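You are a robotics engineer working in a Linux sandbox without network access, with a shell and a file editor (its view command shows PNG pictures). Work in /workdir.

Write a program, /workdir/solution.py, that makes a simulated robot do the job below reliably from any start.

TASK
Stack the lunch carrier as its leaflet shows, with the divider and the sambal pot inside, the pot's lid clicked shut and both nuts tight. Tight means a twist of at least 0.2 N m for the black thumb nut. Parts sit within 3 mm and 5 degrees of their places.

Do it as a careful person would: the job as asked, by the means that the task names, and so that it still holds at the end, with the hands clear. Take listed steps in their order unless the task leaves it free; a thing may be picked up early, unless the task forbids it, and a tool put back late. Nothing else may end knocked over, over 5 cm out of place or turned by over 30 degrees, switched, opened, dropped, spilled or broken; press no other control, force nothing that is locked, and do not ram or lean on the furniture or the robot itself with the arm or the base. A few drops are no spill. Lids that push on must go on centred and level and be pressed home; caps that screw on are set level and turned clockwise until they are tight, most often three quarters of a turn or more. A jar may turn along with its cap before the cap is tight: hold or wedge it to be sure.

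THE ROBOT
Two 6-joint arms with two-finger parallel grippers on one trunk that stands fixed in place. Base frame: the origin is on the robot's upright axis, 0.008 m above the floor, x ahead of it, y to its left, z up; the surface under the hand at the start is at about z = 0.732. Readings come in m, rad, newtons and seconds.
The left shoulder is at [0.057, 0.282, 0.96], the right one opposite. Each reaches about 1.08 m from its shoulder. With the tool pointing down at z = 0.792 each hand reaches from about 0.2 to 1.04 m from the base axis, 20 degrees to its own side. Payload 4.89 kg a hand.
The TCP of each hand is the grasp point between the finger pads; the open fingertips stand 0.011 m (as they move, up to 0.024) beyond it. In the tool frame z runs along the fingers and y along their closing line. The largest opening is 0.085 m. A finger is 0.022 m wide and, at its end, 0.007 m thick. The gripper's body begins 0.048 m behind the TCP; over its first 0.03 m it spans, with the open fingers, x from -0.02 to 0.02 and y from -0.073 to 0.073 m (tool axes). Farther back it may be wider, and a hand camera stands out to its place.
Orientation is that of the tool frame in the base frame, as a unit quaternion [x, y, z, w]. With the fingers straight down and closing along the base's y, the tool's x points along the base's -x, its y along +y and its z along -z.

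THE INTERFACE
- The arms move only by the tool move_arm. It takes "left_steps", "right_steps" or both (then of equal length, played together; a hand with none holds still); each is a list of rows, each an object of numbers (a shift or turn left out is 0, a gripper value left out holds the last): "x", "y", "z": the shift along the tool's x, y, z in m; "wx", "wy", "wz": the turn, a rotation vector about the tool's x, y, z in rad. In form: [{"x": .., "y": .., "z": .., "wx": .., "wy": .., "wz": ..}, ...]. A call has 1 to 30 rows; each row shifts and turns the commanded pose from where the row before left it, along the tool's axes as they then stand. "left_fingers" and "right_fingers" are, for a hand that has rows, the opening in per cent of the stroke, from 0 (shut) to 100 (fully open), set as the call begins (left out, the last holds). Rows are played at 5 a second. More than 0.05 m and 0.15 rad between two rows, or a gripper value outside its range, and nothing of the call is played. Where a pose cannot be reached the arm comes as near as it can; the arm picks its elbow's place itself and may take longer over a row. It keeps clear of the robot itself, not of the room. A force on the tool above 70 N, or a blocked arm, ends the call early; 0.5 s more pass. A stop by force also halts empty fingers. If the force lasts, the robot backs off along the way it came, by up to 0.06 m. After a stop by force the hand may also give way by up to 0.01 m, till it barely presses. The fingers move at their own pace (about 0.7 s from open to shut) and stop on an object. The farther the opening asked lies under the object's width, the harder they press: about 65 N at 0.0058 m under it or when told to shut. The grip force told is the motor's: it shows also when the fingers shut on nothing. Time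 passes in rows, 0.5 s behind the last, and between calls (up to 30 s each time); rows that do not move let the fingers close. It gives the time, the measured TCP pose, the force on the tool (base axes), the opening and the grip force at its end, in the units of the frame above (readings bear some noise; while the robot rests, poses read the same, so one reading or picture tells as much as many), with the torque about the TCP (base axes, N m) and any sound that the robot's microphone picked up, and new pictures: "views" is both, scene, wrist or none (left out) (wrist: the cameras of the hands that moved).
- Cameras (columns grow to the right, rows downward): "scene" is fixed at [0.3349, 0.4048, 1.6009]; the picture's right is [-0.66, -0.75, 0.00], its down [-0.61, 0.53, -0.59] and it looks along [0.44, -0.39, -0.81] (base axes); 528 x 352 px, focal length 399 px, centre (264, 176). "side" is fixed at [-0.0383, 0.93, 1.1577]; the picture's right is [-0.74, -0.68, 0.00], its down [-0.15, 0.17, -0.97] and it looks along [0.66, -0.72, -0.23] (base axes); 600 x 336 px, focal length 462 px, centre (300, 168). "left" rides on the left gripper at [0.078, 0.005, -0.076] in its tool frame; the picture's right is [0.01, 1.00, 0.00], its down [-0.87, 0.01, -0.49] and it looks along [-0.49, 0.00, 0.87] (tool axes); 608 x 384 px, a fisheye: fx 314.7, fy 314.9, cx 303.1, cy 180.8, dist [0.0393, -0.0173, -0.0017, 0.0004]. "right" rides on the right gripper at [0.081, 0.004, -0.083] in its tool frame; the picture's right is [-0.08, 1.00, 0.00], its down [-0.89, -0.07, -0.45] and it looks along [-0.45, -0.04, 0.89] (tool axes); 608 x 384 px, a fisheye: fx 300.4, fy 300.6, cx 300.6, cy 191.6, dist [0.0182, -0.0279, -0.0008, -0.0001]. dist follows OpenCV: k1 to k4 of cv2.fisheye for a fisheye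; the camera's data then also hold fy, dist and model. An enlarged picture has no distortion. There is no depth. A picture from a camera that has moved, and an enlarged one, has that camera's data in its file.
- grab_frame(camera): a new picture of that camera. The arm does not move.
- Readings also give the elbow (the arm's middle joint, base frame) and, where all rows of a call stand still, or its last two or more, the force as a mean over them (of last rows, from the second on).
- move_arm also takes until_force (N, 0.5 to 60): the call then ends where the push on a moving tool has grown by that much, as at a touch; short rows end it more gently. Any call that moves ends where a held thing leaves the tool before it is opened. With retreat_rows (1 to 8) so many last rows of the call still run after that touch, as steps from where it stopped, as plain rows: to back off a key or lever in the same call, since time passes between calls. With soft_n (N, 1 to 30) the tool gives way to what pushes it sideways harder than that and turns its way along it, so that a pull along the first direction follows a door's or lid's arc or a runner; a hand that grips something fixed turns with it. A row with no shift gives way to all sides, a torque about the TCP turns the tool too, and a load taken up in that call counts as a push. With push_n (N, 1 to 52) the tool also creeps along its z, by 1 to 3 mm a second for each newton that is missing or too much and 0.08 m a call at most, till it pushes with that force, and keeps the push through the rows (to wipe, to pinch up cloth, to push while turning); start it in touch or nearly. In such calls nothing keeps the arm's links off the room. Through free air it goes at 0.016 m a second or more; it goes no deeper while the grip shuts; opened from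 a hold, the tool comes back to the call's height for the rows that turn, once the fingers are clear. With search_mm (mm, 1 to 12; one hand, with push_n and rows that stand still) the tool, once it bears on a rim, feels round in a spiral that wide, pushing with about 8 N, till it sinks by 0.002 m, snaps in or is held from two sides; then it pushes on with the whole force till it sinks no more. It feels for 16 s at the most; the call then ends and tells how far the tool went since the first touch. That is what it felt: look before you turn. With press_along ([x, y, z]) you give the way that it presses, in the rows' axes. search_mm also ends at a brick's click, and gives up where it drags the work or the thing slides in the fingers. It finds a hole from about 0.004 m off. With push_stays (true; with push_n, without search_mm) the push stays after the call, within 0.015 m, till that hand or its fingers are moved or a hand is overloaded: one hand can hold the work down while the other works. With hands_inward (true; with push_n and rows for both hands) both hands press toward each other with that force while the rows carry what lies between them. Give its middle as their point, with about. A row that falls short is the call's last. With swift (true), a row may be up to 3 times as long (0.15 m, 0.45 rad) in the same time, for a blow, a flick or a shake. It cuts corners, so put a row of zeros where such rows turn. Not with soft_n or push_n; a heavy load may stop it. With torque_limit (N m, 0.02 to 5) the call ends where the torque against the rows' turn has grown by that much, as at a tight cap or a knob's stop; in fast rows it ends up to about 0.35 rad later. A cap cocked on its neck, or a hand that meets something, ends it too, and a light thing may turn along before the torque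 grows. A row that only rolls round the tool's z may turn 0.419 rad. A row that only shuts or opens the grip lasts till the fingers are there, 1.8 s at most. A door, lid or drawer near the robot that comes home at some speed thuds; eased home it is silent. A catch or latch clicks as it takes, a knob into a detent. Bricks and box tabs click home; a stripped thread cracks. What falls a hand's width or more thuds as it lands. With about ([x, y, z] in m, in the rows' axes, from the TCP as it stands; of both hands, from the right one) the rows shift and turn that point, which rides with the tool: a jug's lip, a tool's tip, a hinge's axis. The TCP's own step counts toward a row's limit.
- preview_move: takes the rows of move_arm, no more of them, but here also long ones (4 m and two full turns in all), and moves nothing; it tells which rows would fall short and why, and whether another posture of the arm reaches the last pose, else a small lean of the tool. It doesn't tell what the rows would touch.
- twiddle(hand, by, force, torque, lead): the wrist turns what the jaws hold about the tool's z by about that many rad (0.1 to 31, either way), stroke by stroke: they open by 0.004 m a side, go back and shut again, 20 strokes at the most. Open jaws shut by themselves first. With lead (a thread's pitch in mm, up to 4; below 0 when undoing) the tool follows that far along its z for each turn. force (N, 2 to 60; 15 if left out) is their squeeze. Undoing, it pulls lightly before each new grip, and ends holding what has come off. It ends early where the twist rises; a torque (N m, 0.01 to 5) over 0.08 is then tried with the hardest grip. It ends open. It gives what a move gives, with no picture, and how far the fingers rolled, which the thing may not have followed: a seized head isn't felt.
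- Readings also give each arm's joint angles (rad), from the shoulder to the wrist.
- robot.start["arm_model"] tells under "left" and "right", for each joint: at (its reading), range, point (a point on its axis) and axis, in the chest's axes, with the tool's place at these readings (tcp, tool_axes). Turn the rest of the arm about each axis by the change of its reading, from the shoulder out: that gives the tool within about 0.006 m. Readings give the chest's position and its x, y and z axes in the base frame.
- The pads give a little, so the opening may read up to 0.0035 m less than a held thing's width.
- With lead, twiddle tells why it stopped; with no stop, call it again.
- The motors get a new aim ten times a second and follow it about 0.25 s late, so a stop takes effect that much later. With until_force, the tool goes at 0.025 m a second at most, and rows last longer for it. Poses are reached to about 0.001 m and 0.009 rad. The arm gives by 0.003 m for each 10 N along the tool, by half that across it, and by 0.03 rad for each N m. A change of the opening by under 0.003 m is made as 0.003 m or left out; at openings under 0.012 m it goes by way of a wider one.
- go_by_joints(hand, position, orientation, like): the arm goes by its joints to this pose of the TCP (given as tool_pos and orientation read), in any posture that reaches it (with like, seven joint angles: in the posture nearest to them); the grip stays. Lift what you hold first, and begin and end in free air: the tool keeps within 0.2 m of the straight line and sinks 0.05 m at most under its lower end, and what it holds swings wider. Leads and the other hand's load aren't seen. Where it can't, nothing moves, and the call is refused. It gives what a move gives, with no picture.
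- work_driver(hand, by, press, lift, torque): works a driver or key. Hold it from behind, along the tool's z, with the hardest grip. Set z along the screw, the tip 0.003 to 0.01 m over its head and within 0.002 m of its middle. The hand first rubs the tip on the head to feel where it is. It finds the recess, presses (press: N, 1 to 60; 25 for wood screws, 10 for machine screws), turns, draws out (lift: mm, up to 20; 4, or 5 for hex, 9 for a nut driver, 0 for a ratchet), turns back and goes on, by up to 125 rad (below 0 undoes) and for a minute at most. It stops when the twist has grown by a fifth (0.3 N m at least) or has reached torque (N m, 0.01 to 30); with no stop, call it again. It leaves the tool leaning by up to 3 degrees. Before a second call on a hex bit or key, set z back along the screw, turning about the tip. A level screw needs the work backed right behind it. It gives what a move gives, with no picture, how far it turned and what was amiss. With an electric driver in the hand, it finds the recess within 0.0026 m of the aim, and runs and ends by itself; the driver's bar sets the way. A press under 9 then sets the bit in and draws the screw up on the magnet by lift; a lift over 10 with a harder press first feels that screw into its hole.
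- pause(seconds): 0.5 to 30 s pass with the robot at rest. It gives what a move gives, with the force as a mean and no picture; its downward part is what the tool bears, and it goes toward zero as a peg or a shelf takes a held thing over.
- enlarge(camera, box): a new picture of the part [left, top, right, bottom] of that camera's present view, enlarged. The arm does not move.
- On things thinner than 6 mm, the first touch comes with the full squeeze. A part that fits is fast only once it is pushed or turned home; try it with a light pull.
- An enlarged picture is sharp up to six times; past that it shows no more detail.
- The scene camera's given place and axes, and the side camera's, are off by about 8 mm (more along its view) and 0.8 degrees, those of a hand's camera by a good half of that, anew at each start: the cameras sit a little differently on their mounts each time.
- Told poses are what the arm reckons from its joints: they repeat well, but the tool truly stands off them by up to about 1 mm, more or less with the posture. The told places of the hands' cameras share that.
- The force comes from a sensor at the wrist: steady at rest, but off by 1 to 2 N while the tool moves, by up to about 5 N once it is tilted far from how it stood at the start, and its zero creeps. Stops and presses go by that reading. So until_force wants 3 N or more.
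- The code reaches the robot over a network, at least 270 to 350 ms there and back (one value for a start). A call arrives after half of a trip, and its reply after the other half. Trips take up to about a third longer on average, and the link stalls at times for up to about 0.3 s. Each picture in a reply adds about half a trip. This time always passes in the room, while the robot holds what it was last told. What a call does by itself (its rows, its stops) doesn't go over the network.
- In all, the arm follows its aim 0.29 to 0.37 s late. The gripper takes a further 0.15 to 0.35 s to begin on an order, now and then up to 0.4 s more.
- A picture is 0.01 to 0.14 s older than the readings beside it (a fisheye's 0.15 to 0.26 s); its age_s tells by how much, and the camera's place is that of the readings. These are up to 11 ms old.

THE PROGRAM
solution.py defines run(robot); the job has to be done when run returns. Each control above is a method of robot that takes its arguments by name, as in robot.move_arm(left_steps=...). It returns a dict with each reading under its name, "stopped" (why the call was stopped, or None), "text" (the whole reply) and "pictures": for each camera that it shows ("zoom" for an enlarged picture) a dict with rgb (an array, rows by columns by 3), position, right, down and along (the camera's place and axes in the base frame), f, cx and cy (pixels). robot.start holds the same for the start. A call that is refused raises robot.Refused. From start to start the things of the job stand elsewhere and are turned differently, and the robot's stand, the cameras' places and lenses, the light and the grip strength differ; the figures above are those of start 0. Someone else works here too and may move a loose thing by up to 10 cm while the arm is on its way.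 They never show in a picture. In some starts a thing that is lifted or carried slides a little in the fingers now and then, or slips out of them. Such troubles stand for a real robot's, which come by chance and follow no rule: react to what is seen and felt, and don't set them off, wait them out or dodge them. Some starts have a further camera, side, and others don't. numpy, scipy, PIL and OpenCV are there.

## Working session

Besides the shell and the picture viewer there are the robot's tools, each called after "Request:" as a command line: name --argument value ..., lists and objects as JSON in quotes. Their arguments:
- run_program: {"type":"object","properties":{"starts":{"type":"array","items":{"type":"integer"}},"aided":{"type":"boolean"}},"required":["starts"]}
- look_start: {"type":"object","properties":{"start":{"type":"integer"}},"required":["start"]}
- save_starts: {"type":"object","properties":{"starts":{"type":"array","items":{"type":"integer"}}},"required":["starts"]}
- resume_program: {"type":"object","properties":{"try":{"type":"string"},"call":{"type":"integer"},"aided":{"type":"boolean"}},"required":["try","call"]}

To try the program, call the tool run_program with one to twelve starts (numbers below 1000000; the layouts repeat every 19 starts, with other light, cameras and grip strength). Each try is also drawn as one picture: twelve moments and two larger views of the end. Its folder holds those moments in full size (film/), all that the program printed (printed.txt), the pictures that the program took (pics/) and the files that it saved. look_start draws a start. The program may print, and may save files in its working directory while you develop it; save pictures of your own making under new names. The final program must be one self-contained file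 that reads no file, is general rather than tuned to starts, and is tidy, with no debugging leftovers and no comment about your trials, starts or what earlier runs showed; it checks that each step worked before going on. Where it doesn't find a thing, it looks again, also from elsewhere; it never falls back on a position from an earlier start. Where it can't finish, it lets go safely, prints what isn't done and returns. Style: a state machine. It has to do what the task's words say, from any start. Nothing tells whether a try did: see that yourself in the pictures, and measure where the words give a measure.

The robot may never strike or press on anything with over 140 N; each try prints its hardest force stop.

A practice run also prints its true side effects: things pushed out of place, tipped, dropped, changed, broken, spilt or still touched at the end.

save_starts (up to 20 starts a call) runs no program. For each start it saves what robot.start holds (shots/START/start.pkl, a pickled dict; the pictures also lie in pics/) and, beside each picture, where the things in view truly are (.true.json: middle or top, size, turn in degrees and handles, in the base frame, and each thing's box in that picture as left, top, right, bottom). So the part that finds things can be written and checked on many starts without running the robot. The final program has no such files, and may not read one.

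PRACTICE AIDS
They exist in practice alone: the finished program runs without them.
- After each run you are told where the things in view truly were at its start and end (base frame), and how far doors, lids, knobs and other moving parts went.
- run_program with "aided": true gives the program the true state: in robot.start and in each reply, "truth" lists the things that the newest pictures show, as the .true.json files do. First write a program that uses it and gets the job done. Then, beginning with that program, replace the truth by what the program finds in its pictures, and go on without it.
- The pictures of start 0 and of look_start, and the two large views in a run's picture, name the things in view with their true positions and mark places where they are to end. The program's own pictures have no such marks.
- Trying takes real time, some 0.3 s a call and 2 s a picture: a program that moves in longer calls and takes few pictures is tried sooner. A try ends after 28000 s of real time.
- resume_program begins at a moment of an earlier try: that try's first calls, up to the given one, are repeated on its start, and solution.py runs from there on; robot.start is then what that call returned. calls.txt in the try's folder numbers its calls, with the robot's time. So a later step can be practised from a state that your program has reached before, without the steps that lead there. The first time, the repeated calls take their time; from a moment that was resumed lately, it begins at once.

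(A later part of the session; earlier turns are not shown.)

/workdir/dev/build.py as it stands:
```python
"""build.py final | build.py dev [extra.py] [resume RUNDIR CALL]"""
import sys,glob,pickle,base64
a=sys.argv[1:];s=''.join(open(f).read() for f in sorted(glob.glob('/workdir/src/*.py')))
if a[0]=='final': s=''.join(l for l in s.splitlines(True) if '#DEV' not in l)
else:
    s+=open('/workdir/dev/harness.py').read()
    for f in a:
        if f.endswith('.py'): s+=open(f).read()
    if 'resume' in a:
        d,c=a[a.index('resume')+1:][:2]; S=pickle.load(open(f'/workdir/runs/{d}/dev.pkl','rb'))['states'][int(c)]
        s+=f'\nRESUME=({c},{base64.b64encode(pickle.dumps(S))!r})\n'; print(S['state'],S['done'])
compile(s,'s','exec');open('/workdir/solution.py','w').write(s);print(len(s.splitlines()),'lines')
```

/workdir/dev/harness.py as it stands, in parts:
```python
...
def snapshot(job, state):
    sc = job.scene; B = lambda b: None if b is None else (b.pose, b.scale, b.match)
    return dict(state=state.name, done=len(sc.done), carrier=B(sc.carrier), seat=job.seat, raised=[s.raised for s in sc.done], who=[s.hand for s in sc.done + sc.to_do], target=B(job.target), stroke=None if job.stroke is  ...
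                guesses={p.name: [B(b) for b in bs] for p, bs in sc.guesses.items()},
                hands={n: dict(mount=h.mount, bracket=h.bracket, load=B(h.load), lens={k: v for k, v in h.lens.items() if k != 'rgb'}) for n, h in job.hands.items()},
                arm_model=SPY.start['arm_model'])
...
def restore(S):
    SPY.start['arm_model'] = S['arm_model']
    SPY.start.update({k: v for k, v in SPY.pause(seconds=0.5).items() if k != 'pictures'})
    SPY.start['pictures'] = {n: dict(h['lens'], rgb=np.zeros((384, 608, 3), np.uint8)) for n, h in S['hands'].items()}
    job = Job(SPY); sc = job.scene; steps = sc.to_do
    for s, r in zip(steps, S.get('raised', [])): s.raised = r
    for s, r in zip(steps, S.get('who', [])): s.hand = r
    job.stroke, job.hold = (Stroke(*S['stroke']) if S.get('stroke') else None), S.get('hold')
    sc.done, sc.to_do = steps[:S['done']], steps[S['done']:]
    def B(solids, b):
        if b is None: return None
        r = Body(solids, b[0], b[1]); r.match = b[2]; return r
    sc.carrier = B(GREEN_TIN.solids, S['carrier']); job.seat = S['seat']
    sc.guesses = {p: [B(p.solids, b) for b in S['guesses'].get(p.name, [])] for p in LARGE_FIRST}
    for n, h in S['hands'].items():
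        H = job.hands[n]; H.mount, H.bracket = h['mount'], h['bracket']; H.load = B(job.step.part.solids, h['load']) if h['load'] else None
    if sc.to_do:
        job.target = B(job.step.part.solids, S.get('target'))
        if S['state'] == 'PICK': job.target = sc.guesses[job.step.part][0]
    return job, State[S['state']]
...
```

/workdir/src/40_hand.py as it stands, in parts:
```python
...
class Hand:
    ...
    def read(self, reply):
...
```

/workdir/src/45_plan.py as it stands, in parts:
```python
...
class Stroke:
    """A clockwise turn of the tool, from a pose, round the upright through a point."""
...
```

```bash
cd /workdir && . dev/env; python - <<'E'
s=open('dev/harness.py').read()
s=s.replace("stroke=job.stroke, hold=job.hold,","stroke=None if job.stroke is None else (job.stroke.start, job.stroke.axis, job.stroke.angle, job.stroke.lean), hold=job.hold,")
s=s.replace("job.stroke, job.hold = S.get('stroke', []), S.get('hold')","job.stroke, job.hold = (Stroke(*S['stroke']) if S.get('stroke') else None), S.get('hold')")
open('dev/harness.py','w').write(s)
E
cat dev/x_retest.py; cat dev/env; cat dev/lg; nproc; python dev/build.py dev; cat src/10_geom.py | head -60
```

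```text
def HOOK(name, kw, o):
    if name == 'move_arm' and JOB.hold is not None and o.get('truth'):
        log('truth', [(t['name'][:9], t['centre'], t['yaw'], t['tilt']) for t in o['truth'] if t['name'] in ('green tin', 'green lid', 'black thumb nut')])
def EXPERIMENT(job, state):
    job.run(state)
    if job.scene.to_do: return
    log('RETEST')
    for s in job.scene.done[-2:]:
        job.scene.to_do = [replace(s, twist=RETWIST)]
        job.reach_nut(); job.steady(); job.tighten(); job.let_up(); job.check()
    job.finish()
RETWIST = 0.8
export OMP_NUM_THREADS=1 OPENBLAS_NUM_THREADS=1 PYTHONPATH=/workdir/dev:$PYTHONPATH
#!/bin/bash
# lg RUN START 'from-regex' ['to-regex'] [grep]
f=$(ls -d /workdir/runs/$(printf %03d $1)_*start$2)/log.txt
sed -n "/$3/,/${4:-ZZZZ}/p" $f | grep -E "${5:-.}" | sed -E "s/move_arm //; s/_steps//; s/'(left|right)_fingers'/f/; s/the force on the tool[^\"']*//; s/ +/ /g; s/[',]//g; s/\[ /[/g; s/ \]/]/g" | cut -c1-${W:-170}
1
1882 lines
"""Stacks the lunch carrier as its leaflet shows.

Every part is known as a few simple solids. The hand cameras find a part by its colours and measure it by fitting
those solids to the edges in their pictures: on the table, in the fingers, and in its place on the carrier.
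`Job` is the state machine that takes the parts one after the other.
"""
from collections import Counter
from copy import copy
from dataclasses import dataclass, field, replace
from enum import Enum, auto
from functools import cached_property
from itertools import product

import cv2
import numpy as np
from scipy.optimize import least_squares
from scipy.spatial.transform import Rotation

MM = 0.001
X, Y, Z = np.eye(3)


# ---------------------------------------------------------------- geometry

def unit(v):
    v = np.asarray(v, float)
    return v / np.maximum(np.linalg.norm(v, axis=-1, keepdims=True), 1e-12)


def wrap(angle, period=2 * np.pi):
    return (angle + period / 2) % period - period / 2


def frame(position=(0, 0, 0), rotation=np.eye(3)):
    """A pose as a 4 x 4 matrix."""
    pose = np.eye(4)
    pose[:3, :3] = rotation
    pose[:3, 3] = position
    return pose


def turn(rotvec):
    return frame(rotation=Rotation.from_rotvec(rotvec).as_matrix())


def twist(six):
    """The pose for a shift (first three) and a rotation vector (last three)."""
    return frame(six[:3]) @ turn(six[3:6])


def inverse(pose):
    return frame(-pose[:3, :3].T @ pose[:3, 3], pose[:3, :3].T)


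def apply(pose, points):
    return np.asarray(points, float) @ pose[:3, :3].T + pose[:3, 3]


def shifted(pose, by):
    return frame(by) @ pose
```

```bash
cd /workdir && cat src/35_find.py src/22_hand_shape.py; cat dev/fake.py | head -60
```

```text
# ---------------------------------------------------------------- finding parts

def cue_scores(cues, views, low, high, base, scale, yaws, step=2 * MM):
    """How well the cues fit for a part that stands at height `base`, over a grid of places and for each yaw."""
    rim = 54
    shape = np.ceil((np.asarray(high) - low)[1::-1] / step).astype(int)
    levels = {}
    for z in {point[2] for _, _, pairs in cues for pair in pairs for point in pair}:
        level = Level(np.asarray(low) - rim * step, np.asarray(high) + (rim + 1) * step, base + z * MM * scale, step)
        levels[z] = [level.picture(view, np.log(cv2.GaussianBlur(view.rgb.astype(np.float32), (0, 0), 0.6) + 12))
                     for view in views]
    scores = np.zeros((len(cues), len(yaws), *shape), np.float32)
    for score, (colour, clear, pairs) in zip(scores, cues):
        layers = {z: np.array([np.where(valid, logs @ np.float32(colour) / clear, np.nan) for logs, valid in levels[z]])
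                  for z in {point[2] for pair in pairs for point in pair}}
        for index, yaw in enumerate(yaws):
            total, count = np.zeros((2, *shape), np.float32)
            for pair in pairs:
                cells = rim + np.rint(apply(turn(yaw * Z), pair) * MM * scale / step).astype(int)
                more, less = (layers[point[2]][:, j:j + shape[0], i:i + shape[1]]
                              for point, (i, j, _) in zip(pair, cells))
                difference = more - less
                count += np.sum(difference == difference, axis=0, dtype=np.float32)
                total += np.minimum(np.fmax(difference + 0.5, 0), 1.5).sum(axis=0)
            score[index] = (total - 0.5 * count) / (np.maximum(count, 0.8 * len(pairs)) + 0.05 * len(pairs) * len(views))
    return (scores.mean(axis=0) + scores.min(axis=0)) / 2


def spot(part, views, low, high, bases, scales, count):
    """The likeliest places of a part within a rectangle, best first; `match` is how well its cues fit there."""
    yaws = np.radians(np.arange(0, 180, 5)) if part.oblong else [0.0]
    trials = [(base, scale) for base in bases for scale in scales]
    maps, turns = [], []
    for base, scale in trials:
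        scores = cue_scores(part.cues, views, low, high, base, scale, yaws)
        scores = np.array([cv2.GaussianBlur(score, (0, 0), 0.7) for score in scores])
        maps.append(scores.max(axis=0))
        turns.append(scores.argmax(axis=0))
    maps, found = np.array(maps), []
    apart = 10 if part is NUT else 20
    for _ in range(count):
        trial, j, i = np.unravel_index(np.argmax(maps), maps.shape)
        base, scale = trials[trial]
        place = (low[0] + 2 * MM * i, low[1] + 2 * MM * j, base)
        found.append(Body(part.solids, upright(place, yaws[turns[trial][j, i]]), scale))
        found[-1].match = float(maps[trial, j, i])
        maps[:, max(0, j - apart):j + apart, max(0, i - apart):i + apart] = -1
    return found


def likeness(part, body, views):
    """How well a part's colour cues fit where its edges were found."""
    middle = body.point(0.8 * part.height * Z)
    return spot(part, views, middle[:2] - 6 * MM, middle[:2] + 7 * MM, [body.position[2]], [body.scale], 1)[0].match


def has_colour(part, tin, views):
    """Whether the enamel on a tin's wall has the hue (degrees, in Lab) of that part; true of all but tins."""
    if part.hues is None:
        return True
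    angles, heights = np.meshgrid(np.radians(np.arange(0, 360, 3)), np.arange(14, 48, 3))
    points = tin.point(np.column_stack([62.3 * np.cos(angles.ravel()), 62.3 * np.sin(angles.ravel()), heights.ravel()]))
    outward = unit((points - tin.position) * [1, 1, 0])
    total = np.zeros(2)
    for view in views:
        pixels = view.project(points)
        facing = np.sum(outward * unit(view.eye - points), axis=1)
        tint = view.sample(pixels)[:, 1:]
        total += (np.maximum(facing - 0.1, 0) * view.shows(pixels) * np.linalg.norm(tint, axis=1)) @ tint
    return part.hues[0] < np.degrees(np.arctan2(total[1], total[0])) <= part.hues[1]


def find_yaw(body, ears, views):
    """The turns about its own axis at which a round part's eyelets or rods show best."""
    yaws, scores = np.radians(np.arange(0, 180, 1.5)), []
    for yaw in yaws:
        equations = edge_equations(Body(ears, body.pose @ turn(yaw * Z), body.scale), views, 1.3 * MM)
        if equations is None:
            scores.append(0.0)
            continue
        _, _, strengths, weights, _ = equations
        scores.append(np.sum(strengths.max(axis=1) * weights) / (np.sum(weights) + 30))
    scores = np.array(scores)
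    peaks = np.flatnonzero((scores >= np.roll(scores, 1)) & (scores >= np.roll(scores, -1)))
    return yaws[peaks[np.argsort(-scores[peaks])[:6]]]


def locate(part, guess, views, growth=0.0):
    """Measures a part that stands, level or a little tilted, within about a centimetre of the guess."""
    pose, top = guess.pose, frame(part.height * MM * guess.scale * Z)
    rough = leeway(6, 8, 0.25 if part is POT else 0.08, 0.08, growth)
    sight = unit(np.mean([view.eye for view in views], axis=0) - guess.position)
    starts = [shifted(pose, by * MM * sight) for by in (0, -8, 8)]
    starts += [pose @ top @ turn(0.9 * rough[3] * axis) @ inverse(top) for axis in (X, -X, Y, -Y)]
    body = best_of(fit(Body(part.core, start, guess.scale), views, rough, 7 * MM, 0.3 * MM) for start in starts)
    if part.ears:
        behind = screened(views, [body])
        ears = best_of(fit(Body(part.ears, body.pose @ turn(yaw * Z), body.scale), behind,
                           leeway(0.4, 0.4, 0.004, 0.03), 2 * MM) for yaw in find_yaw(body, part.ears, behind))
        body = Body(part.solids, body.pose @ turn(yaw_of(inverse(body.pose) @ ears.pose) * Z), body.scale)
    body = polish(body, views, leeway(2, 2, 0.05, 0.03, growth))
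    level = upright((body.pose @ top)[:3, 3], yaw_of(body.pose)) @ inverse(top)
    level = polish(body.at(level), views, leeway(2, 2, 0, 0.03, growth))
    return level if tilt_of(body.pose) < 0.03 or level.match > body.match - 0.04 else body


def in_fingers(part, before, tool, opening, views):
    """Measures a held part, which may have slid down or swung between the pads since it lay like `before`."""
    if part is DIVIDER:
        return fit(before, views, np.array([0.4 * MM, 0, 0, 0, 0, 0, 0]), 1.2 * MM)
    pads = tool @ frame((fingertip(opening) - part.depth * MM * before.scale) * Z)
    slides = [frame(by * MM * Z) for by in (0, 5, 10)] + [turn(by * Y) for by in (-0.24, -0.12, 0.12, 0.24)]
    slid = best_of(fit(before.at(pads @ slide @ inverse(pads) @ before.pose), views, leeway(3, 3, 0.06, 0.04))
                   for slide in slides)
    slid = polish(slid, views, leeway(1.5, 1.5, 0.03, 0.02))
    steady = fit(before, views, leeway(0.5, 0.3, 0.008, 0.005), 1.5 * MM)
    return slid if slid.match > steady.match + 0.04 else steady


def flat_in_pads(pose):
    """The pose (tool axes) that the divider takes as the pads close on its faces."""
    face = np.sign(pose[1, 0]) * Y
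    up = unit(pose[:3, 2] * [1, 0, 1])
    return frame(pose[:3, 3] * [1, 0, 1], np.column_stack([face, np.cross(up, face), up]))


# ---------------------------------------------------------------- the gripper's shape (tool axes)

FULL_OPENING = 0.0855


def fingertip(opening):
    """How far the fingertips stand beyond the TCP at this opening."""
    return np.sqrt(0.05715 ** 2 - (opening / 2 - 0.0055) ** 2) - 0.0324


def wrist_of(pose):
    return apply(pose, -0.242 * Z)


def open_pads():
    """The pads of the open gripper, with the edges that its own camera sees."""
    tip, solids = fingertip(FULL_OPENING) / MM, []
    heel = tip - 37.5
    for side in (-1, 1):
        face, seam, back = side * (FULL_OPENING / 2 / MM + np.array([0, 1.37, 6.6]))
        lines = [((x, y, heel + 1), (x, y, tip - 6), 1) for x, y in ((11, seam), (11, back), (-11, face))]
        lines += [((-6, face, tip), (6, face, tip), 2), ((11, seam, heel), (11, back, heel), 3),
                  ((9.58, seam, tip - 1.42), (9.58, back, tip - 1.42), 3)]
        solids.append(Block((-11, face, heel), (11, back, tip - 8), lines=lines, spacing=1.0))
    return solids


def finger_blocks(opening):
    tip, face = fingertip(opening) / MM, opening / 2 / MM
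    blocks = [Block((-22, -45, -48), (22, 45, -70))]
    for side in (-1, 1):
        blocks += [Block((-11.8, side * (face - 0.6), tip + 0.6), (11.8, side * (face + 8.5), tip - 40)),
                   Block((-10, side * (face + 7), tip - 8), (10, side * (face + 17), tip - 40)),
                   Block((-15, side * (face + 1), tip - 37), (17, side * (face + 26), tip - 50)),
                   Block((-20, side * min(face, 18), tip - 46), (21, side * max(face + 34, 45), -65))]
    return blocks


def hand_blocks(opening, camera):
    """Boxes round the fingers, the knuckles, the wrist, and the camera at this pose with its stalk."""
    return finger_blocks(opening) + [
        Block((-20, -73, -48), (20, 73, -115)), Block((-40, -42, -70), (40, 42, -240)),
        Block((-17, -17, 3), (17, 17, -32), at=camera[:3, 3] / MM, rotvec=rotvec_of(camera)),
        Block((38, -14, -85), (80, 14, -135))]


def hide_gripper(view, tool, opening):
    """Marks the parts of a picture that the camera's own gripper covers."""
    for block in finger_blocks(opening):
        view.hide(apply(tool, block.corners() * MM))
"""dry run of the end phase against a crude fake robot (catches coding errors only)"""
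exec(open('/workdir/dev/lib.py').read())
def enter(j,s): print(s.name,end=' ')
class Fake:
    def __init__(s):
        s.start=pickle.load(open('shots/0/start.pkl','rb'));s.r=dict(s.start);s.n=0;s.ang=0
    def move_arm(s,**k):
        s.n+=1;r=s.r=dict(s.r,stopped=None,time=s.r['time']+1)
        for h in('left','right'):
            if h+'_steps' not in k: continue
            P=frame(r[h+'_tool_pos'],Rotation.from_quat(r[h+'_orientation']).as_matrix());z=P[2,3]
            if h+'_fingers' in k: r[h+'_opening']=max(k[h+'_fingers']*.00085,.02);r[h+'_grasp_force']=50*(k[h+'_fingers']==0)
            for w in k[h+'_steps']:
                v=np.array([w.get(a,0) for a in("x","y","z","wx","wy","wz")],float);P=P@twist(v)
                assert np.linalg.norm(v[:3])<=.05 and np.linalg.norm(v[3:])<=(.15 if v[:5].any() else .419),v
                if 'torque_limit' in k and v[5]>0: s.ang+=v[5]
            r[h+'_wrist_torque']=[0,0,max(s.ang-40,0)*.2*(r[h+'_grasp_force']>0)]
            if 'torque_limit' not in k and s.ang>41: s.ang=30
            r[h+'_force']=[0,0,r[h+'_force'][2]+(z-P[2,3])*2000*(0<z-P[2,3]<.01)]
            if 'until_force' in k and r[h+'_grasp_force']: r['stopped']='x'
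            r[h+'_tool_pos']=P[:3,3];r[h+'_orientation']=Rotation.from_matrix(P[:3,:3]).as_quat()
        return r
TT=json.load(open('dev/truth.json'))
for L in sys.argv[1:]:
    T=TT[L];j=Job(Fake());sc=j.scene;sc.carrier=Body(GREEN_TIN.solids,true_pose(T,'green tin'),true_scale(T));sc.done,sc.to_do=sc.to_do[:8],sc.to_do[8:]
    def look(proud):
        j.seat=upright(sc.carrier.point(j.step.seat),0);b=Body(NUT.solids,shifted(j.seat,(.0003,0,.006*(proud>0))));b.match=.8;return b
    j.look_at_seat=look;look(0);h=j.hand;h.set_fingers(0);h.load=Body(NUT.solids,inverse(hand_pose(.03*Z)));h.move(j.over_seat(30));j.run(State.INSERT);print(j.robot.n)
```

```bash
cd /workdir && . dev/env; sed -i 's/RETWIST = 0.8/RETWIST = 0.42/' dev/x_retest.py; python dev/build.py dev dev/x_retest.py
```

```text
1895 lines
```

Request:
run_program --starts '[19,20,21,24,26,30,36,37]' --aided true

```text
start 19: the program ran to its end; ended at 1324 s after 596 calls; force stops 0; side effects: none; picture: runs/017_start19/film.png
truly, at the start (base frame, m): green tin middle [0.782, 0.053, 0.82], turned -163.0 degrees; blue divider middle [0.999, -0.291, 0.762], turned 117.0 degrees; yellow tin middle [0.63, 0.248, 0.77], turned -141.0 degrees; sambal pot middle [0.684, -0.034, 0.747], turned -163.0 degrees; red tin middle [0.842, 0.27, 0.77], turned -117.0 degrees; green lid middle [0.959, -0.171, 0.754], turned -59.0 degrees; carrying handle middle [0.862, -0.191, 0.768], turned 123.0 degrees; orange lid middle [0.812, -0.226, 0.747], turned 141.0 degrees; black thumb nut middle [0.86, -0.267, 0.749], turned -28.0 degrees; black thumb nut middle [0.73, -0.378, 0.739], turned 11.0 degrees; tin board middle [0.777, 0.281, 0.737], turned -93.0 degrees
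truly, at the end (base frame, m): green tin middle [0.785, 0.054, 0.82], turned -169.0 degrees; blue divider middle [0.785, 0.053, 0.756], turned -169.0 degrees; yellow tin middle [0.785, 0.054, 0.808], turned -169.0 degrees; sambal pot middle [0.784, 0.054, 0.803], turned 160.0 degrees; red tin middle [0.785, 0.055, 0.858], turned -169.0 degrees; green lid middle [0.786, 0.054, 0.893], turned -169.0 degrees; carrying handle middle [0.785, 0.054, 0.916], turned -169.0 degrees; orange lid middle [0.784, 0.054, 0.817], turned 133.0 degrees; black thumb nut middle [0.856, 0.068, 0.9], turned -48.0 degrees; black thumb nut middle [0.714, 0.04, 0.9], turned 136.0 degrees; checked tea towel middle [0.736, 0.608, 0.754], its own corners [[0.698, 0.675, 0.733], [0.813, 0.685, 0.733], [0.746, 0.548, 0.733], [0.605, 0.562, 0.733]], 21% lying open

start 20: the program ran to its end; ended at 124 s after 63 calls; force stops 0; side effects: none; picture: runs/017_start20/film.png
truly, at the start (base frame, m): green tin middle [0.626, 0.101, 0.836], turned -99.0 degrees; blue divider middle [0.77, -0.272, 0.778], turned 100.0 degrees; yellow tin middle [0.498, 0.371, 0.785], turned -137.0 degrees; sambal pot middle [0.479, -0.011, 0.762], turned -71.0 degrees; red tin middle [0.679, 0.423, 0.785], turned -80.0 degrees; green lid middle [0.743, -0.104, 0.769], turned -50.0 degrees; carrying handle middle [0.613, -0.126, 0.784], turned -75.0 degrees; orange lid middle [0.638, -0.283, 0.763], turned 79.0 degrees; black thumb nut middle [0.463, -0.266, 0.754], turned 102.0 degrees; black thumb nut middle [0.462, -0.21, 0.754], turned 103.0 degrees; lid board middle [0.669, -0.167, 0.759], turned -75.0 degrees; tin board middle [0.603, 0.386, 0.752], turned -79.0 degrees; checked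 tea towel middle [0.604, 0.671, 0.77], its own corners [[0.576, 0.742, 0.748], [0.691, 0.737, 0.748], [0.606, 0.61, 0.748], [0.468, 0.644, 0.748]], 21% lying open
truly, at the end (base frame, m): green tin middle [0.626, 0.101, 0.836], turned -99.0 degrees; blue divider middle [0.768, -0.272, 0.778], turned 100.0 degrees; yellow tin middle [0.498, 0.371, 0.785], turned -137.0 degrees; sambal pot middle [0.479, -0.011, 0.762], turned -71.0 degrees; red tin middle [0.679, 0.423, 0.785], turned -80.0 degrees; green lid middle [0.743, -0.104, 0.769], turned -50.0 degrees; carrying handle middle [0.613, -0.126, 0.784], turned -75.0 degrees; orange lid middle [0.638, -0.283, 0.763], turned 79.0 degrees; black thumb nut middle [0.463, -0.266, 0.754], turned 102.0 degrees; black thumb nut middle [0.462, -0.21, 0.754], turned 103.0 degrees; lid board middle [0.669, -0.167, 0.759], turned -75.0 degrees; tin board middle [0.603, 0.386, 0.752], turned -79.0 degrees; checked tea towel middle [0.604, 0.671, 0.77], its own corners [[0.576, 0.742, 0.748], [0.691, 0.737, 0.748], [0.606, 0.61, 0.748], [0.468, 0.644, 0.748]], 21% lying open; lunch carrier leaflet middle [0.898, 0.138, 0.88], turned -86.0 degrees
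pick: the right arm was stopped in row 5 (right hand): the held thing left the tool; the commanded pose is now the measured one
e JOB.run(state)
    ~~~~~~~~~~^^^^^^^^^^^^
  File "solution.py", line 1888, in EXPERIMENT
    job.run(state)
    ~~~~~~~^^^^^^^
  File "solution.py", line 1365, in run
    state = getattr(self, state.name.lower())()
  File "solution.py", line 1569, in search
    scene.add_guesses(step.part, [body] * (body.match > FOUND) + scene.on_top(step.part, self.carrier_views))
                                 ~~~~~~~^~~~~~~~~~~~~~~~~~~~~~
TypeError: can't multiply sequence by non-int of type 'numpy.bool'

start 21: the program ran to its end; ended at 466 s after 211 calls; force stops 0; side effects: none; picture: runs/017_start21/film.png
truly, at the start (base frame, m): green tin middle [0.771, 0.032, 0.843], turned -107.0 degrees; blue divider middle [0.846, -0.4, 0.78], turned 90.0 degrees; yellow tin middle [0.679, 0.278, 0.786], turned 109.0 degrees; sambal pot middle [0.658, 0.013, 0.763], turned -82.0 degrees; red tin middle [0.839, 0.276, 0.786], turned -29.0 degrees; green lid middle [0.845, -0.233, 0.771], turned 75.0 degrees; carrying handle middle [0.741, -0.328, 0.786], turned 96.0 degrees; orange lid middle [0.646, -0.243, 0.763], turned -174.0 degrees; black thumb nut middle [0.583, -0.349, 0.755], turned 27.0 degrees; black thumb nut middle [0.631, -0.361, 0.765], turned 129.0 degrees; lid board middle [0.761, -0.297, 0.759], turned -89.0 degrees; tin board middle [0.767, 0.259, 0.751], turned -84.0 degrees
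truly, at the end (base frame, m): green tin middle [0.771, 0.033, 0.843], turned -106.0 degrees; blue divider middle [0.847, -0.4, 0.78], turned 90.0 degrees; yellow tin middle [0.679, 0.278, 0.786], turned 109.0 degrees; sambal pot middle [0.658, 0.013, 0.763], turned -82.0 degrees; red tin middle [0.839, 0.276, 0.786], turned -29.0 degrees; green lid middle [0.845, -0.233, 0.771], turned 75.0 degrees; carrying handle middle [0.741, -0.328, 0.786], turned 96.0 degrees; orange lid middle [0.646, -0.243, 0.763], turned -174.0 degrees; black thumb nut middle [0.583, -0.349, 0.755], turned 27.0 degrees; black thumb nut middle [0.631, -0.361, 0.765], turned 129.0 degrees; lid board middle [0.761, -0.297, 0.759], turned -89.0 degrees
insert: the divider was stopped 4 mm over its seat
insert: the divider was stopped 4 mm over its seat
insert: the divider was stopped 33 mm over its seat
insert: the divider was stopped 4 mm over its seat
insert: the divider was stopped 4 mm over its seat
insert: the divider was stopped 4 mm over its seat
insert: the divider was stopped 4 mm over its seat
insert: the divider was stopped 4 mm over its seat
insert: the divider was stopped 4 mm over its seat
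not done: fit the divider, fit the yellow tin, fit the sambal pot, fit the orange lid, fit the red tin, fit the green lid, fit the handle, fit the thumb nut, fit the thumb nut, screw down the thumb nut, screw down the thumb nut, screw down the thumb nut

start 24: the program ran to its end; ended at 620 s after 317 calls; force stops 0; side effects: none; picture: runs/017_start24/film.png
truly, at the start (base frame, m): green tin middle [0.742, 0.056, 0.828], turned 87.0 degrees; blue divider middle [0.873, -0.358, 0.764], turned 98.0 degrees; yellow tin middle [0.606, 0.253, 0.772], turned 45.0 degrees; sambal pot middle [0.629, -0.103, 0.752], turned 94.0 degrees; red tin middle [0.824, 0.31, 0.772], turned -15.0 degrees; green lid middle [0.838, -0.164, 0.755], turned 145.0 degrees; carrying handle middle [0.716, -0.218, 0.771], turned 105.0 degrees; orange lid middle [0.671, -0.236, 0.747], turned 2.0 degrees; black thumb nut middle [0.6, -0.341, 0.738], turned -86.0 degrees; black thumb nut middle [0.735, -0.339, 0.749], turned -174.0 degrees; tin board middle [0.739, 0.282, 0.736], turned -84.0 degrees; lid board middle [0.778, -0.241, 0.743], turned -77.0 degrees; checked tea towel middle [0.732, 0.587, 0.753], its own corners [[0.704, 0.658, 0.731], [0.819, 0.654, 0.731], [0.735, 0.526, 0.731], [0.597, 0.558, 0.731]], 21% lying open
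truly, at the end (base frame, m): green tin middle [0.742, 0.055, 0.828], turned 88.0 degrees; blue divider middle [0.741, 0.055, 0.757], turned 88.0 degrees; yellow tin middle [0.743, 0.055, 0.814], turned 88.0 degrees; sambal pot middle [0.742, 0.056, 0.808], turned 123.0 degrees; red tin middle [0.743, 0.055, 0.869], turned 88.0 degrees; green lid middle [0.743, 0.056, 0.907], turned 88.0 degrees; carrying handle middle [0.742, 0.056, 0.932], turned -92.0 degrees; orange lid middle [0.742, 0.056, 0.824], turned 10.0 degrees; black thumb nut middle [0.739, -0.024, 0.923], turned -28.0 degrees; black thumb nut middle [0.758, -0.181, 0.749], turned -93.0 degrees; lid board middle [0.778, -0.241, 0.743], turned -77.0 degrees; checked tea towel middle [0.732, 0.587, 0.753], its own corners [[0.704, 0.658, 0.731], [0.819, 0.654, 0.731], [0.735, 0.526, 0.731], [0.597, 0.558, 0.731]], 21% lying open
align: the yellow tin has slid in the fingers
align: the handle has slid in the fingers
carry: the right arm was stopped in row 8 (right hand): the held thing left the tool; the commanded pose is now the measured one
e JOB.run(state)
    ~~~~~~~~~~^^^^^^^^^^^^
  File "solution.py", line 1888, in EXPERIMENT
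    job.run(state)
    ~~~~~~~^^^^^^^
  File "solution.py", line 1365, in run
    state = getattr(self, state.name.lower())()
  File "solution.py", line 1569, in search
    scene.add_guesses(step.part, [body] * (body.match > FOUND) + scene.on_top(step.part, self.carrier_views))
                                 ~~~~~~~^~~~~~~~~~~~~~~~~~~~~~
TypeError: can't multiply sequence by non-int of type 'numpy.bool'

start 26: the program ran to its end; ended at 1536 s after 694 calls; force stops 0; side effects: none; picture: runs/017_start26/film.png
truly, at the start (base frame, m): green tin middle [0.668, 0.025, 0.833], turned -98.0 degrees; blue divider middle [0.813, -0.324, 0.768], turned -79.0 degrees; yellow tin middle [0.735, 0.327, 0.775], turned 153.0 degrees; sambal pot middle [0.57, -0.048, 0.751], turned -127.0 degrees; red tin middle [0.548, 0.253, 0.775], turned -31.0 degrees; green lid middle [0.785, -0.18, 0.759], turned 93.0 degrees; carrying handle middle [0.557, -0.177, 0.772], turned 40.0 degrees; orange lid middle [0.709, -0.315, 0.752], turned 179.0 degrees; black thumb nut middle [0.592, -0.29, 0.753], turned -149.0 degrees; black thumb nut middle [0.512, -0.321, 0.743], turned -36.0 degrees; tin board middle [0.678, 0.276, 0.739], turned -71.0 degrees; lid board middle [0.716, -0.222, 0.747], turned -78.0 degrees; checked tea towel middle [0.703, 0.586, 0.757], its own corners [[0.679, 0.659, 0.736], [0.794, 0.647, 0.736], [0.702, 0.525, 0.736], [0.566, 0.566, 0.736]], 21% lying open; lunch carrier leaflet middle [0.97, 0.039, 0.867], turned -89.0 degrees
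truly, at the end (base frame, m): green tin middle [0.763, 0.014, 0.833], turned 163.0 degrees; blue divider middle [0.762, 0.012, 0.762], turned 163.0 degrees; yellow tin middle [0.763, 0.014, 0.819], turned 163.0 degrees; sambal pot middle [0.763, 0.014, 0.813], turned 123.0 degrees; red tin middle [0.763, 0.014, 0.874], turned -17.0 degrees; green lid middle [0.763, 0.013, 0.913], turned -18.0 degrees; carrying handle middle [0.762, 0.013, 0.938], turned -18.0 degrees; orange lid middle [0.763, 0.014, 0.829], turned 108.0 degrees; black thumb nut middle [0.686, 0.038, 0.92], turned -165.0 degrees; black thumb nut middle [0.839, -0.01, 0.921], turned 143.0 degrees; checked tea towel middle [0.703, 0.586, 0.757], its own corners [[0.679, 0.659, 0.736], [0.794, 0.647, 0.736], [0.702, 0.525, 0.736], [0.566, 0.566, 0.736]], 21% lying open; lid board middle [0.72, -0.264, 0.747], turned -82.0 degrees; tin board middle [0.678, 0.276, 0.739], turned -71.0 degrees
tighten: the nut has jammed or left the fingers
tighten: the steadying hand has lost the lid
reach_nut: the carrier isn't where it was
run_down: the nut has jammed or left the fingers
run_down: the nut has jammed or left the fingers
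reach_nut: the carrier isn't where it was
run_down: the nut has jammed or left the fingers
run_down: the nut has jammed or left the fingers
run_down: the nut has jammed or left the fingers
run_down: the nut has jammed or left the fingers
run_down: the nut has jammed or left the fingers
run_down: the nut has jammed or left the fingers
not done: screw down the thumb nut

start 30: the program ran to its end; ended at 177 s after 89 calls; force stops 0; side effects: none; picture: runs/017_start30/film.png
truly, at the start (base frame, m): green tin middle [0.83, -0.03, 0.842], turned -51.0 degrees; blue divider middle [0.974, -0.34, 0.779], turned 112.0 degrees; yellow tin middle [0.81, 0.316, 0.786], turned 159.0 degrees; sambal pot middle [0.679, -0.007, 0.763], turned 21.0 degrees; red tin middle [0.62, 0.189, 0.786], turned -153.0 degrees; green lid middle [0.946, -0.236, 0.77], turned -21.0 degrees; carrying handle middle [0.832, -0.255, 0.786], turned 112.0 degrees; orange lid middle [0.772, -0.272, 0.763], turned 20.0 degrees; black thumb nut middle [0.856, -0.375, 0.765], turned 52.0 degrees; black thumb nut middle [0.714, -0.347, 0.754], turned 157.0 degrees; tin board middle [0.741, 0.227, 0.751], turned -73.0 degrees; lid board middle [0.879, -0.273, 0.759], turned -75.0 degrees
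truly, at the end (base frame, m): green tin middle [0.829, -0.029, 0.842], turned -51.0 degrees; blue divider middle [0.828, -0.03, 0.773], turned 129.0 degrees; yellow tin middle [0.81, 0.316, 0.786], turned 159.0 degrees; sambal pot middle [0.679, -0.007, 0.763], turned 21.0 degrees; red tin middle [0.62, 0.189, 0.786], turned -153.0 degrees; green lid middle [0.946, -0.236, 0.77], turned -21.0 degrees; carrying handle middle [0.832, -0.255, 0.786], turned 112.0 degrees; orange lid middle [0.772, -0.272, 0.763], turned 20.0 degrees; black thumb nut middle [0.856, -0.375, 0.765], turned 52.0 degrees; black thumb nut middle [0.714, -0.347, 0.754], turned 157.0 degrees; checked tea towel middle [0.672, 0.524, 0.769], its own corners [[0.632, 0.589, 0.747], [0.746, 0.605, 0.747], [0.686, 0.465, 0.747], [0.543, 0.473, 0.747]], 21% lying open; lid board middle [0.879, -0.273, 0.759], turned -75.0 degrees; tin board middle [0.741, 0.227, 0.751], turned -73.0 degrees
check: the divider isn't in its place
e JOB.run(state)
    ~~~~~~~~~~^^^^^^^^^^^^
  File "solution.py", line 1888, in EXPERIMENT
    job.run(state)
    ~~~~~~~^^^^^^^
  File "solution.py", line 1365, in run
    state = getattr(self, state.name.lower())()
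  File "solution.py", line 1569, in search
    scene.add_guesses(step.part, [body] * (body.match > FOUND) + scene.on_top(step.part, self.carrier_views))
                                 ~~~~~~~^~~~~~~~~~~~~~~~~~~~~~
TypeError: can't multiply sequence by non-int of type 'numpy.bool'

start 36: the program ran to its end; ended at 1194 s after 552 calls; force stops 0; side effects: none; picture: runs/017_start36/film.png
truly, at the start (base frame, m): green tin middle [0.715, 0.008, 0.843], turned -107.0 degrees; blue divider middle [0.742, -0.351, 0.778], turned 90.0 degrees; yellow tin middle [0.548, 0.286, 0.783], turned 21.0 degrees; sambal pot middle [0.505, -0.09, 0.761], turned 137.0 degrees; red tin middle [0.771, 0.254, 0.785], turned -127.0 degrees; green lid middle [0.726, -0.211, 0.769], turned 110.0 degrees; carrying handle middle [0.616, -0.236, 0.785], turned 128.0 degrees; orange lid middle [0.525, -0.286, 0.762], turned 131.0 degrees; black thumb nut middle [0.618, -0.356, 0.763], turned -132.0 degrees; black thumb nut middle [0.46, -0.332, 0.753], turned 18.0 degrees; lid board middle [0.649, -0.269, 0.758], turned -75.0 degrees; tin board middle [0.709, 0.237, 0.75], turned -95.0 degrees
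truly, at the end (base frame, m): green tin middle [0.714, 0.009, 0.843], turned -113.0 degrees; blue divider middle [0.715, 0.009, 0.772], turned 67.0 degrees; yellow tin middle [0.714, 0.008, 0.829], turned 67.0 degrees; sambal pot middle [0.713, 0.008, 0.823], turned 143.0 degrees; red tin middle [0.714, 0.009, 0.884], turned -113.0 degrees; green lid middle [0.716, 0.008, 0.922], turned 67.0 degrees; carrying handle middle [0.715, 0.008, 0.948], turned -114.0 degrees; orange lid middle [0.713, 0.008, 0.838], turned 138.0 degrees; black thumb nut middle [0.746, 0.082, 0.93], turned 3.0 degrees; black thumb nut middle [0.683, -0.065, 0.93], turned -35.0 degrees; lid board middle [0.649, -0.269, 0.758], turned -75.0 degrees; checked tea towel middle [0.744, 0.567, 0.767], its own corners [[0.728, 0.642, 0.746], [0.841, 0.618, 0.746], [0.737, 0.506, 0.746], [0.606, 0.562, 0.746]], 21% lying open

start 37: the program ran to its end; ended at 1865 s after 787 calls; force stops 0; side effects: none; picture: runs/017_start37/film.png
truly, at the start (base frame, m): green tin middle [0.813, 0.06, 0.837], turned -163.0 degrees; blue divider middle [0.922, -0.309, 0.773], turned 105.0 degrees; yellow tin middle [0.776, 0.327, 0.781], turned 154.0 degrees; sambal pot middle [0.604, 0.067, 0.756], turned -15.0 degrees; red tin middle [0.569, 0.29, 0.781], turned 62.0 degrees; green lid middle [0.907, -0.177, 0.764], turned 64.0 degrees; carrying handle middle [0.703, -0.167, 0.78], turned -169.0 degrees; orange lid middle [0.71, -0.257, 0.756], turned -44.0 degrees; black thumb nut middle [0.646, -0.347, 0.747], turned -35.0 degrees; black thumb nut middle [0.792, -0.357, 0.758], turned -143.0 degrees; tin board middle [0.706, 0.279, 0.745], turned -72.0 degrees; lid board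 middle [0.834, -0.236, 0.752], turned -73.0 degrees; checked tea towel middle [0.687, 0.579, 0.762], its own corners [[0.652, 0.648, 0.74], [0.767, 0.653, 0.74], [0.695, 0.519, 0.74], [0.554, 0.539, 0.74]], 21% lying open
truly, at the end (base frame, m): green tin middle [0.828, 0.066, 0.837], turned 180.0 degrees; blue divider middle [0.828, 0.066, 0.766], turned 180.0 degrees; yellow tin middle [0.827, 0.065, 0.823], turned 180.0 degrees; sambal pot middle [0.827, 0.065, 0.817], turned 15.0 degrees; red tin middle [0.828, 0.066, 0.878], turned 0.0 degrees; green lid middle [0.826, 0.065, 0.917], turned 0.0 degrees; carrying handle middle [0.826, 0.066, 0.942], turned 180.0 degrees; orange lid middle [0.827, 0.065, 0.833], turned -84.0 degrees; black thumb nut middle [0.748, 0.066, 0.924], turned -167.0 degrees; black thumb nut middle [0.907, 0.066, 0.925], turned 161.0 degrees; checked tea towel middle [0.687, 0.579, 0.762], its own corners [[0.652, 0.648, 0.74], [0.767, 0.653, 0.74], [0.695, 0.519, 0.74], [0.554, 0.539, 0.74]], 21% lying open; tin board middle [0.706, 0.279, 0.745], turned -72.0 degrees
align: the green lid has slid in the fingers
run_down: the nut has jammed or left the fingers
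reach_nut: the carrier isn't where it was
run_down: the nut has jammed or left the fingers
run_down: the nut has jammed or left the fingers
run_down: the nut has jammed or left the fingers
run_down: the nut has jammed or left the fingers
run_down: the nut has jammed or left the fingers
run_down: the nut has jammed or left the fingers
run_down: the nut has jammed or left the fingers
run_down: the nut has jammed or left the fingers
run_down: the nut has jammed or left the fingers
not done: screw down the thumb nut
```

```bash
cd /workdir && . dev/env; W=200 dev/lg 17 19 'REACH_NUT' ZZZ '=====|tq|stroke|SETBACK|RETEST|check' | awk '{printf "%s\n",$0}' | sed -E 's/ tq / /' | cut -c1-110 | head -150
```

```text
[320 646s] ===== REACH_NUT thumb nut cpu 84
[326 663s] N98 check m 0.77 [852.65 75.8 900.08] yaw 17.92 tilt 0.64 d=[0.74 -0.25 5.88 -7.77 -7.97 0.08]
[326 663s] stroke left 1.20 0.92 0 hold 0.90 0.95
[329 674s] ===== STEADY thumb nut cpu 90
[332 684s] ===== RUN_DOWN thumb nut cpu 90
[335 690s] 0.01 1.20 [-0.1 0.3 14.8]
[337 695s] 0.02 1.20 [0.3 0.5 14.6]
[339 699s] 0.03 1.20 [0.1 0.2 14.6]
[341 704s] 0.02 1.20 [0.2 0.2 14.6]
[343 708s] 0.02 1.20 [0.1 -0.1 14.7]
[345 714s] 0.02 1.20 [0.1 0.1 14.5]
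[347 718s] 0.01 1.20 [0.1 -0.1 14.6]
[349 723s] 0.01 1.20 [-1.4 -1. 14.8]
[351 727s] -0.01 1.20 [2.4 -0.2 14.6]
[353 732s] 0.01 1.20 [1.5 0.3 14.6]
[355 736s] 0.00 1.20 [0.1 0.7 14.8]
[357 741s] 0.02 1.20 [0.6 0.7 14.4]
[359 745s] 0.02 1.20 [0.8 1. 14.1]
[361 750s] 0.02 1.20 [0.1 0.9 14.4]
[363 754s] 0.02 1.20 [0.6 0.5 14.3]
[365 759s] 0.02 1.20 [0.7 0.5 14.3]
[367 763s] 0.01 1.20 [0.6 0.8 14.5]
[369 768s] 0.02 1.20 [0.7 0.8 14.3]
[371 772s] 0.02 1.20 [0.3 1. 14.3]
[373 778s] 0.02 1.20 [0.6 0.7 14.2]
[375 782s] 0.02 1.20 [0.8 0.6 14.2]
[377 786s] 0.03 1.20 [0.6 0.6 14.5]
[379 791s] 0.02 1.20 [0.8 0.7 13.9]
[381 796s] 0.02 1.20 [1.2 0.6 14.1]
[382 798s] ===== LET_UP thumb nut cpu 90
[385 803s] ===== CHECK thumb nut cpu 90
[390 812s] N100 check m 0.75 [852.83 75.39 895.66] yaw 17.46 tilt 0.48 d=[0.64 0.14 2.24 8.01 -2.3 -0.12]
[390 812s] ===== REACH_NUT thumb nut cpu 94
[396 830s] N102 check m 0.76 [716.27 31.26 899.35] yaw 17.49 tilt 0.48 d=[0.82 -0.35 5.22 -8.03 -2.17 0.06]
[396 830s] stroke right 1.27 0.92 0 hold -1.80 1.10
[399 841s] ===== STEADY thumb nut cpu 100
[402 853s] ===== RUN_DOWN thumb nut cpu 100
[404 857s] 0.02 1.27 [-2.9 -0.3 13.8]
[406 862s] 0.04 1.27 [-1.9 -0.8 13.4]
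[408 867s] 0.01 1.27 [-1.2 -0.9 12.9]
[410 872s] 0.05 1.27 [-0.5 -1.5 13.5]
[412 876s] 0.02 1.27 [-1. -1.2 13.8]
[414 882s] 0.01 1.27 [0.1 -1.4 13.4]
[416 887s] 0.02 1.27 [-0.2 -1.5 13.7]
[418 892s] 0.04 1.27 [-0.2 -1.2 12.9]
[420 897s] -0.00 1.27 [-0.4 -1.1 13.4]
[422 902s] 0.04 1.27 [-0.3 -1.2 13.3]
[424 907s] 0.03 1.27 [0. -1.4 13.7]
[426 912s] 0.02 1.27 [-0.1 -1.2 13.3]
[428 916s] 0.02 1.27 [-1. -1.1 13.2]
[430 921s] 0.03 1.27 [0. -1.2 13.2]
[432 926s] -0.00 1.27 [-0.6 -1.1 13.2]
[434 931s] 0.03 1.27 [-0.3 -0.7 13.]
[436 936s] 0.04 1.27 [-0.4 -1.5 13.5]
[438 941s] 0.03 1.27 [0.1 -1.3 13.]
[440 946s] -0.02 1.27 [0.3 -1.5 13.5]
[442 951s] 0.01 1.27 [0.2 -1.1 13.2]
[444 956s] 0.04 1.27 [0.1 -1.2 13.1]
[446 961s] 0.04 1.27 [0.2 -0.7 12.8]
[448 966s] 0.05 1.27 [0.2 -0.9 13.3]
[450 971s] 0.03 1.27 [-0.2 -0.7 13.2]
[452 976s] 0.01 1.27 [-0.4 -1. 13.6]
[454 981s] -0.01 1.27 [-0.2 -1.1 13.1]
[456 986s] -0.00 1.27 [-0.5 -0.8 13.1]
[458 991s] 0.05 1.27 [-0.2 -1. 13.5]
[460 996s] 0.02 1.27 [0. -1.3 13.1]
[462 1001s] 0.05 1.27 [-0.3 -0.8 13.1]
[464 1006s] 0.04 1.27 [-0.6 -1. 12.8]
[466 1010s] 0.06 1.27 [0.2 -1.1 13.3]
[468 1016s] 0.04 1.27 [0.1 -1.4 13.2]
[470 1020s] 0.01 1.27 [-0.2 -1.2 13.1]
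[472 1025s] 0.14 1.27 [-0.6 -1.3 13.4]
[473 1028s] ===== TIGHTEN thumb nut cpu 101
[474 1030s] 0.13 0.32 [-0.1 -1. 13.7]
[475 1031s] 0.14 0.64 [-0.1 -1. 13.7]
[476 1032s] 0.17 0.96 [-0.1 -1. 13.7]
[477 1034s] 0.17 1.27 [-0.1 -1. 13.7]
[479 1038s] 0.19 0.32 [-0.7 -0.7 13.8]
[480 1039s] 0.22 0.64 [-0.7 -0.7 13.8]
[481 1041s] 0.23 0.96 [-0.7 -0.7 13.8]
[482 1042s] 0.24 1.27 [-0.7 -0.7 13.8]
[484 1046s] 0.26 0.32 [-0.9 -1.5 14.7]
[485 1048s] 0.29 0.64 [-0.9 -1.5 14.7]
[486 1049s] 0.56 0.96 [-0.9 -1.5 14.7]
[487 1051s] ===== LET_UP thumb nut cpu 101
[490 1056s] ===== CHECK thumb nut cpu 101
[495 1067s] N104 check m 0.75 [716.14 33.06 892.98] yaw 16.12 tilt 0.64 d=[0.22 0.3 -0.92 10.87 -2.29 0.22]
[495 1067s] ===== REACH_NUT thumb nut cpu 105
[501 1084s] N106 check m 0.76 [853.42 73.48 895.94] yaw 16.03 tilt 0.41 d=[0.77 0.17 2.53 -3.53 -6.27 0.03]
[501 1084s] stroke left 1.20 0.85 0 hold 0.90 0.95
[504 1096s] ===== STEADY thumb nut cpu 110
[507 1106s] ===== RUN_DOWN thumb nut cpu 110
[510 1111s] 0.02 1.20 [-2.4 -1.1 14.5]
[512 1116s] 0.03 1.20 [-1.5 -0.8 14.2]
[514 1122s] 0.03 1.20 [-1.5 -0.4 14.]
[516 1126s] 0.03 1.20 [-1.1 -1. 14.5]
[518 1131s] 0.06 1.20 [-0.9 -0.6 13.9]
[520 1136s] 0.05 1.20 [-0.6 -0.2 13.5]
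[522 1140s] 0.03 1.20 [-0.4 -0.1 13.8]
[524 1145s] 0.06 1.20 [-0.6 0. 14.]
[526 1149s] 0.07 1.20 [-1. -0.3 14.]
[528 1155s] 0.06 1.20 [-0.6 0.1 13.8]
[530 1160s] 0.09 1.20 [-0.4 0. 13.9]
[532 1164s] 0.14 1.20 [-0.1 0.3 13.4]
[533 1167s] ===== TIGHTEN thumb nut cpu 110
[534 1169s] 0.14 0.30 [-0.4 0.3 13.5]
[535 1170s] 0.16 0.60 [-0.4 0.3 13.5]
[536 1171s] 0.15 0.90 [-0.4 0.3 13.5]
[537 1173s] 0.22 1.20 [-0.4 0.3 13.5]
[539 1177s] 0.48 0.30 [-0.5 0.8 12.7]
[540 1179s] ===== LET_UP thumb nut cpu 111
[543 1184s] ===== CHECK thumb nut cpu 111
[548 1193s] N108 check m 0.77 [854.36 72.44 893.71] yaw 15.20 tilt 0.36 d=[0.23 0.27 -0.27 1.01 -6.26 -0.06]
[548 1193s] ===== FINISH cpu 115
[549 1201s] RETEST
[554 1211s] N110 check m 0.74 [716.4 33.87 892.93] yaw 15.11 tilt 0.45 d=[0.4 0.07 -0.7 2.17 -7.56 0.39]
[554 1211s] stroke right 1.27 0.92 0 hold -1.80 1.10
[562 1238s] 0.55 0.32 [-2.4 0.6 14.1]
[571 1256s] N112 check m 0.75 [715.04 37.42 893.07] yaw 12.84 tilt 0.93 d=[0.21 0.4 -0.73 15.64 -4.19 0.21]
[577 1273s] N114 check m 0.76 [854.06 69.93 894.01] yaw 12.64 tilt 0.20 d=[0.12 0.48 -0.05 -0.07 -3.42 0.01]
[577 1273s] stroke left 1.20 0.85 0 hold 0.90 0.95
[586 1300s] 0.51 0.30 [-0.3 1.4 14.3]
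[595 1316s] N116 check m 0.77 [855.84 67.83 893.72] yaw 11.15 tilt 0.53 d=[0.24 0.22 -0.41 -2.54 -8.86 -0.04]
```

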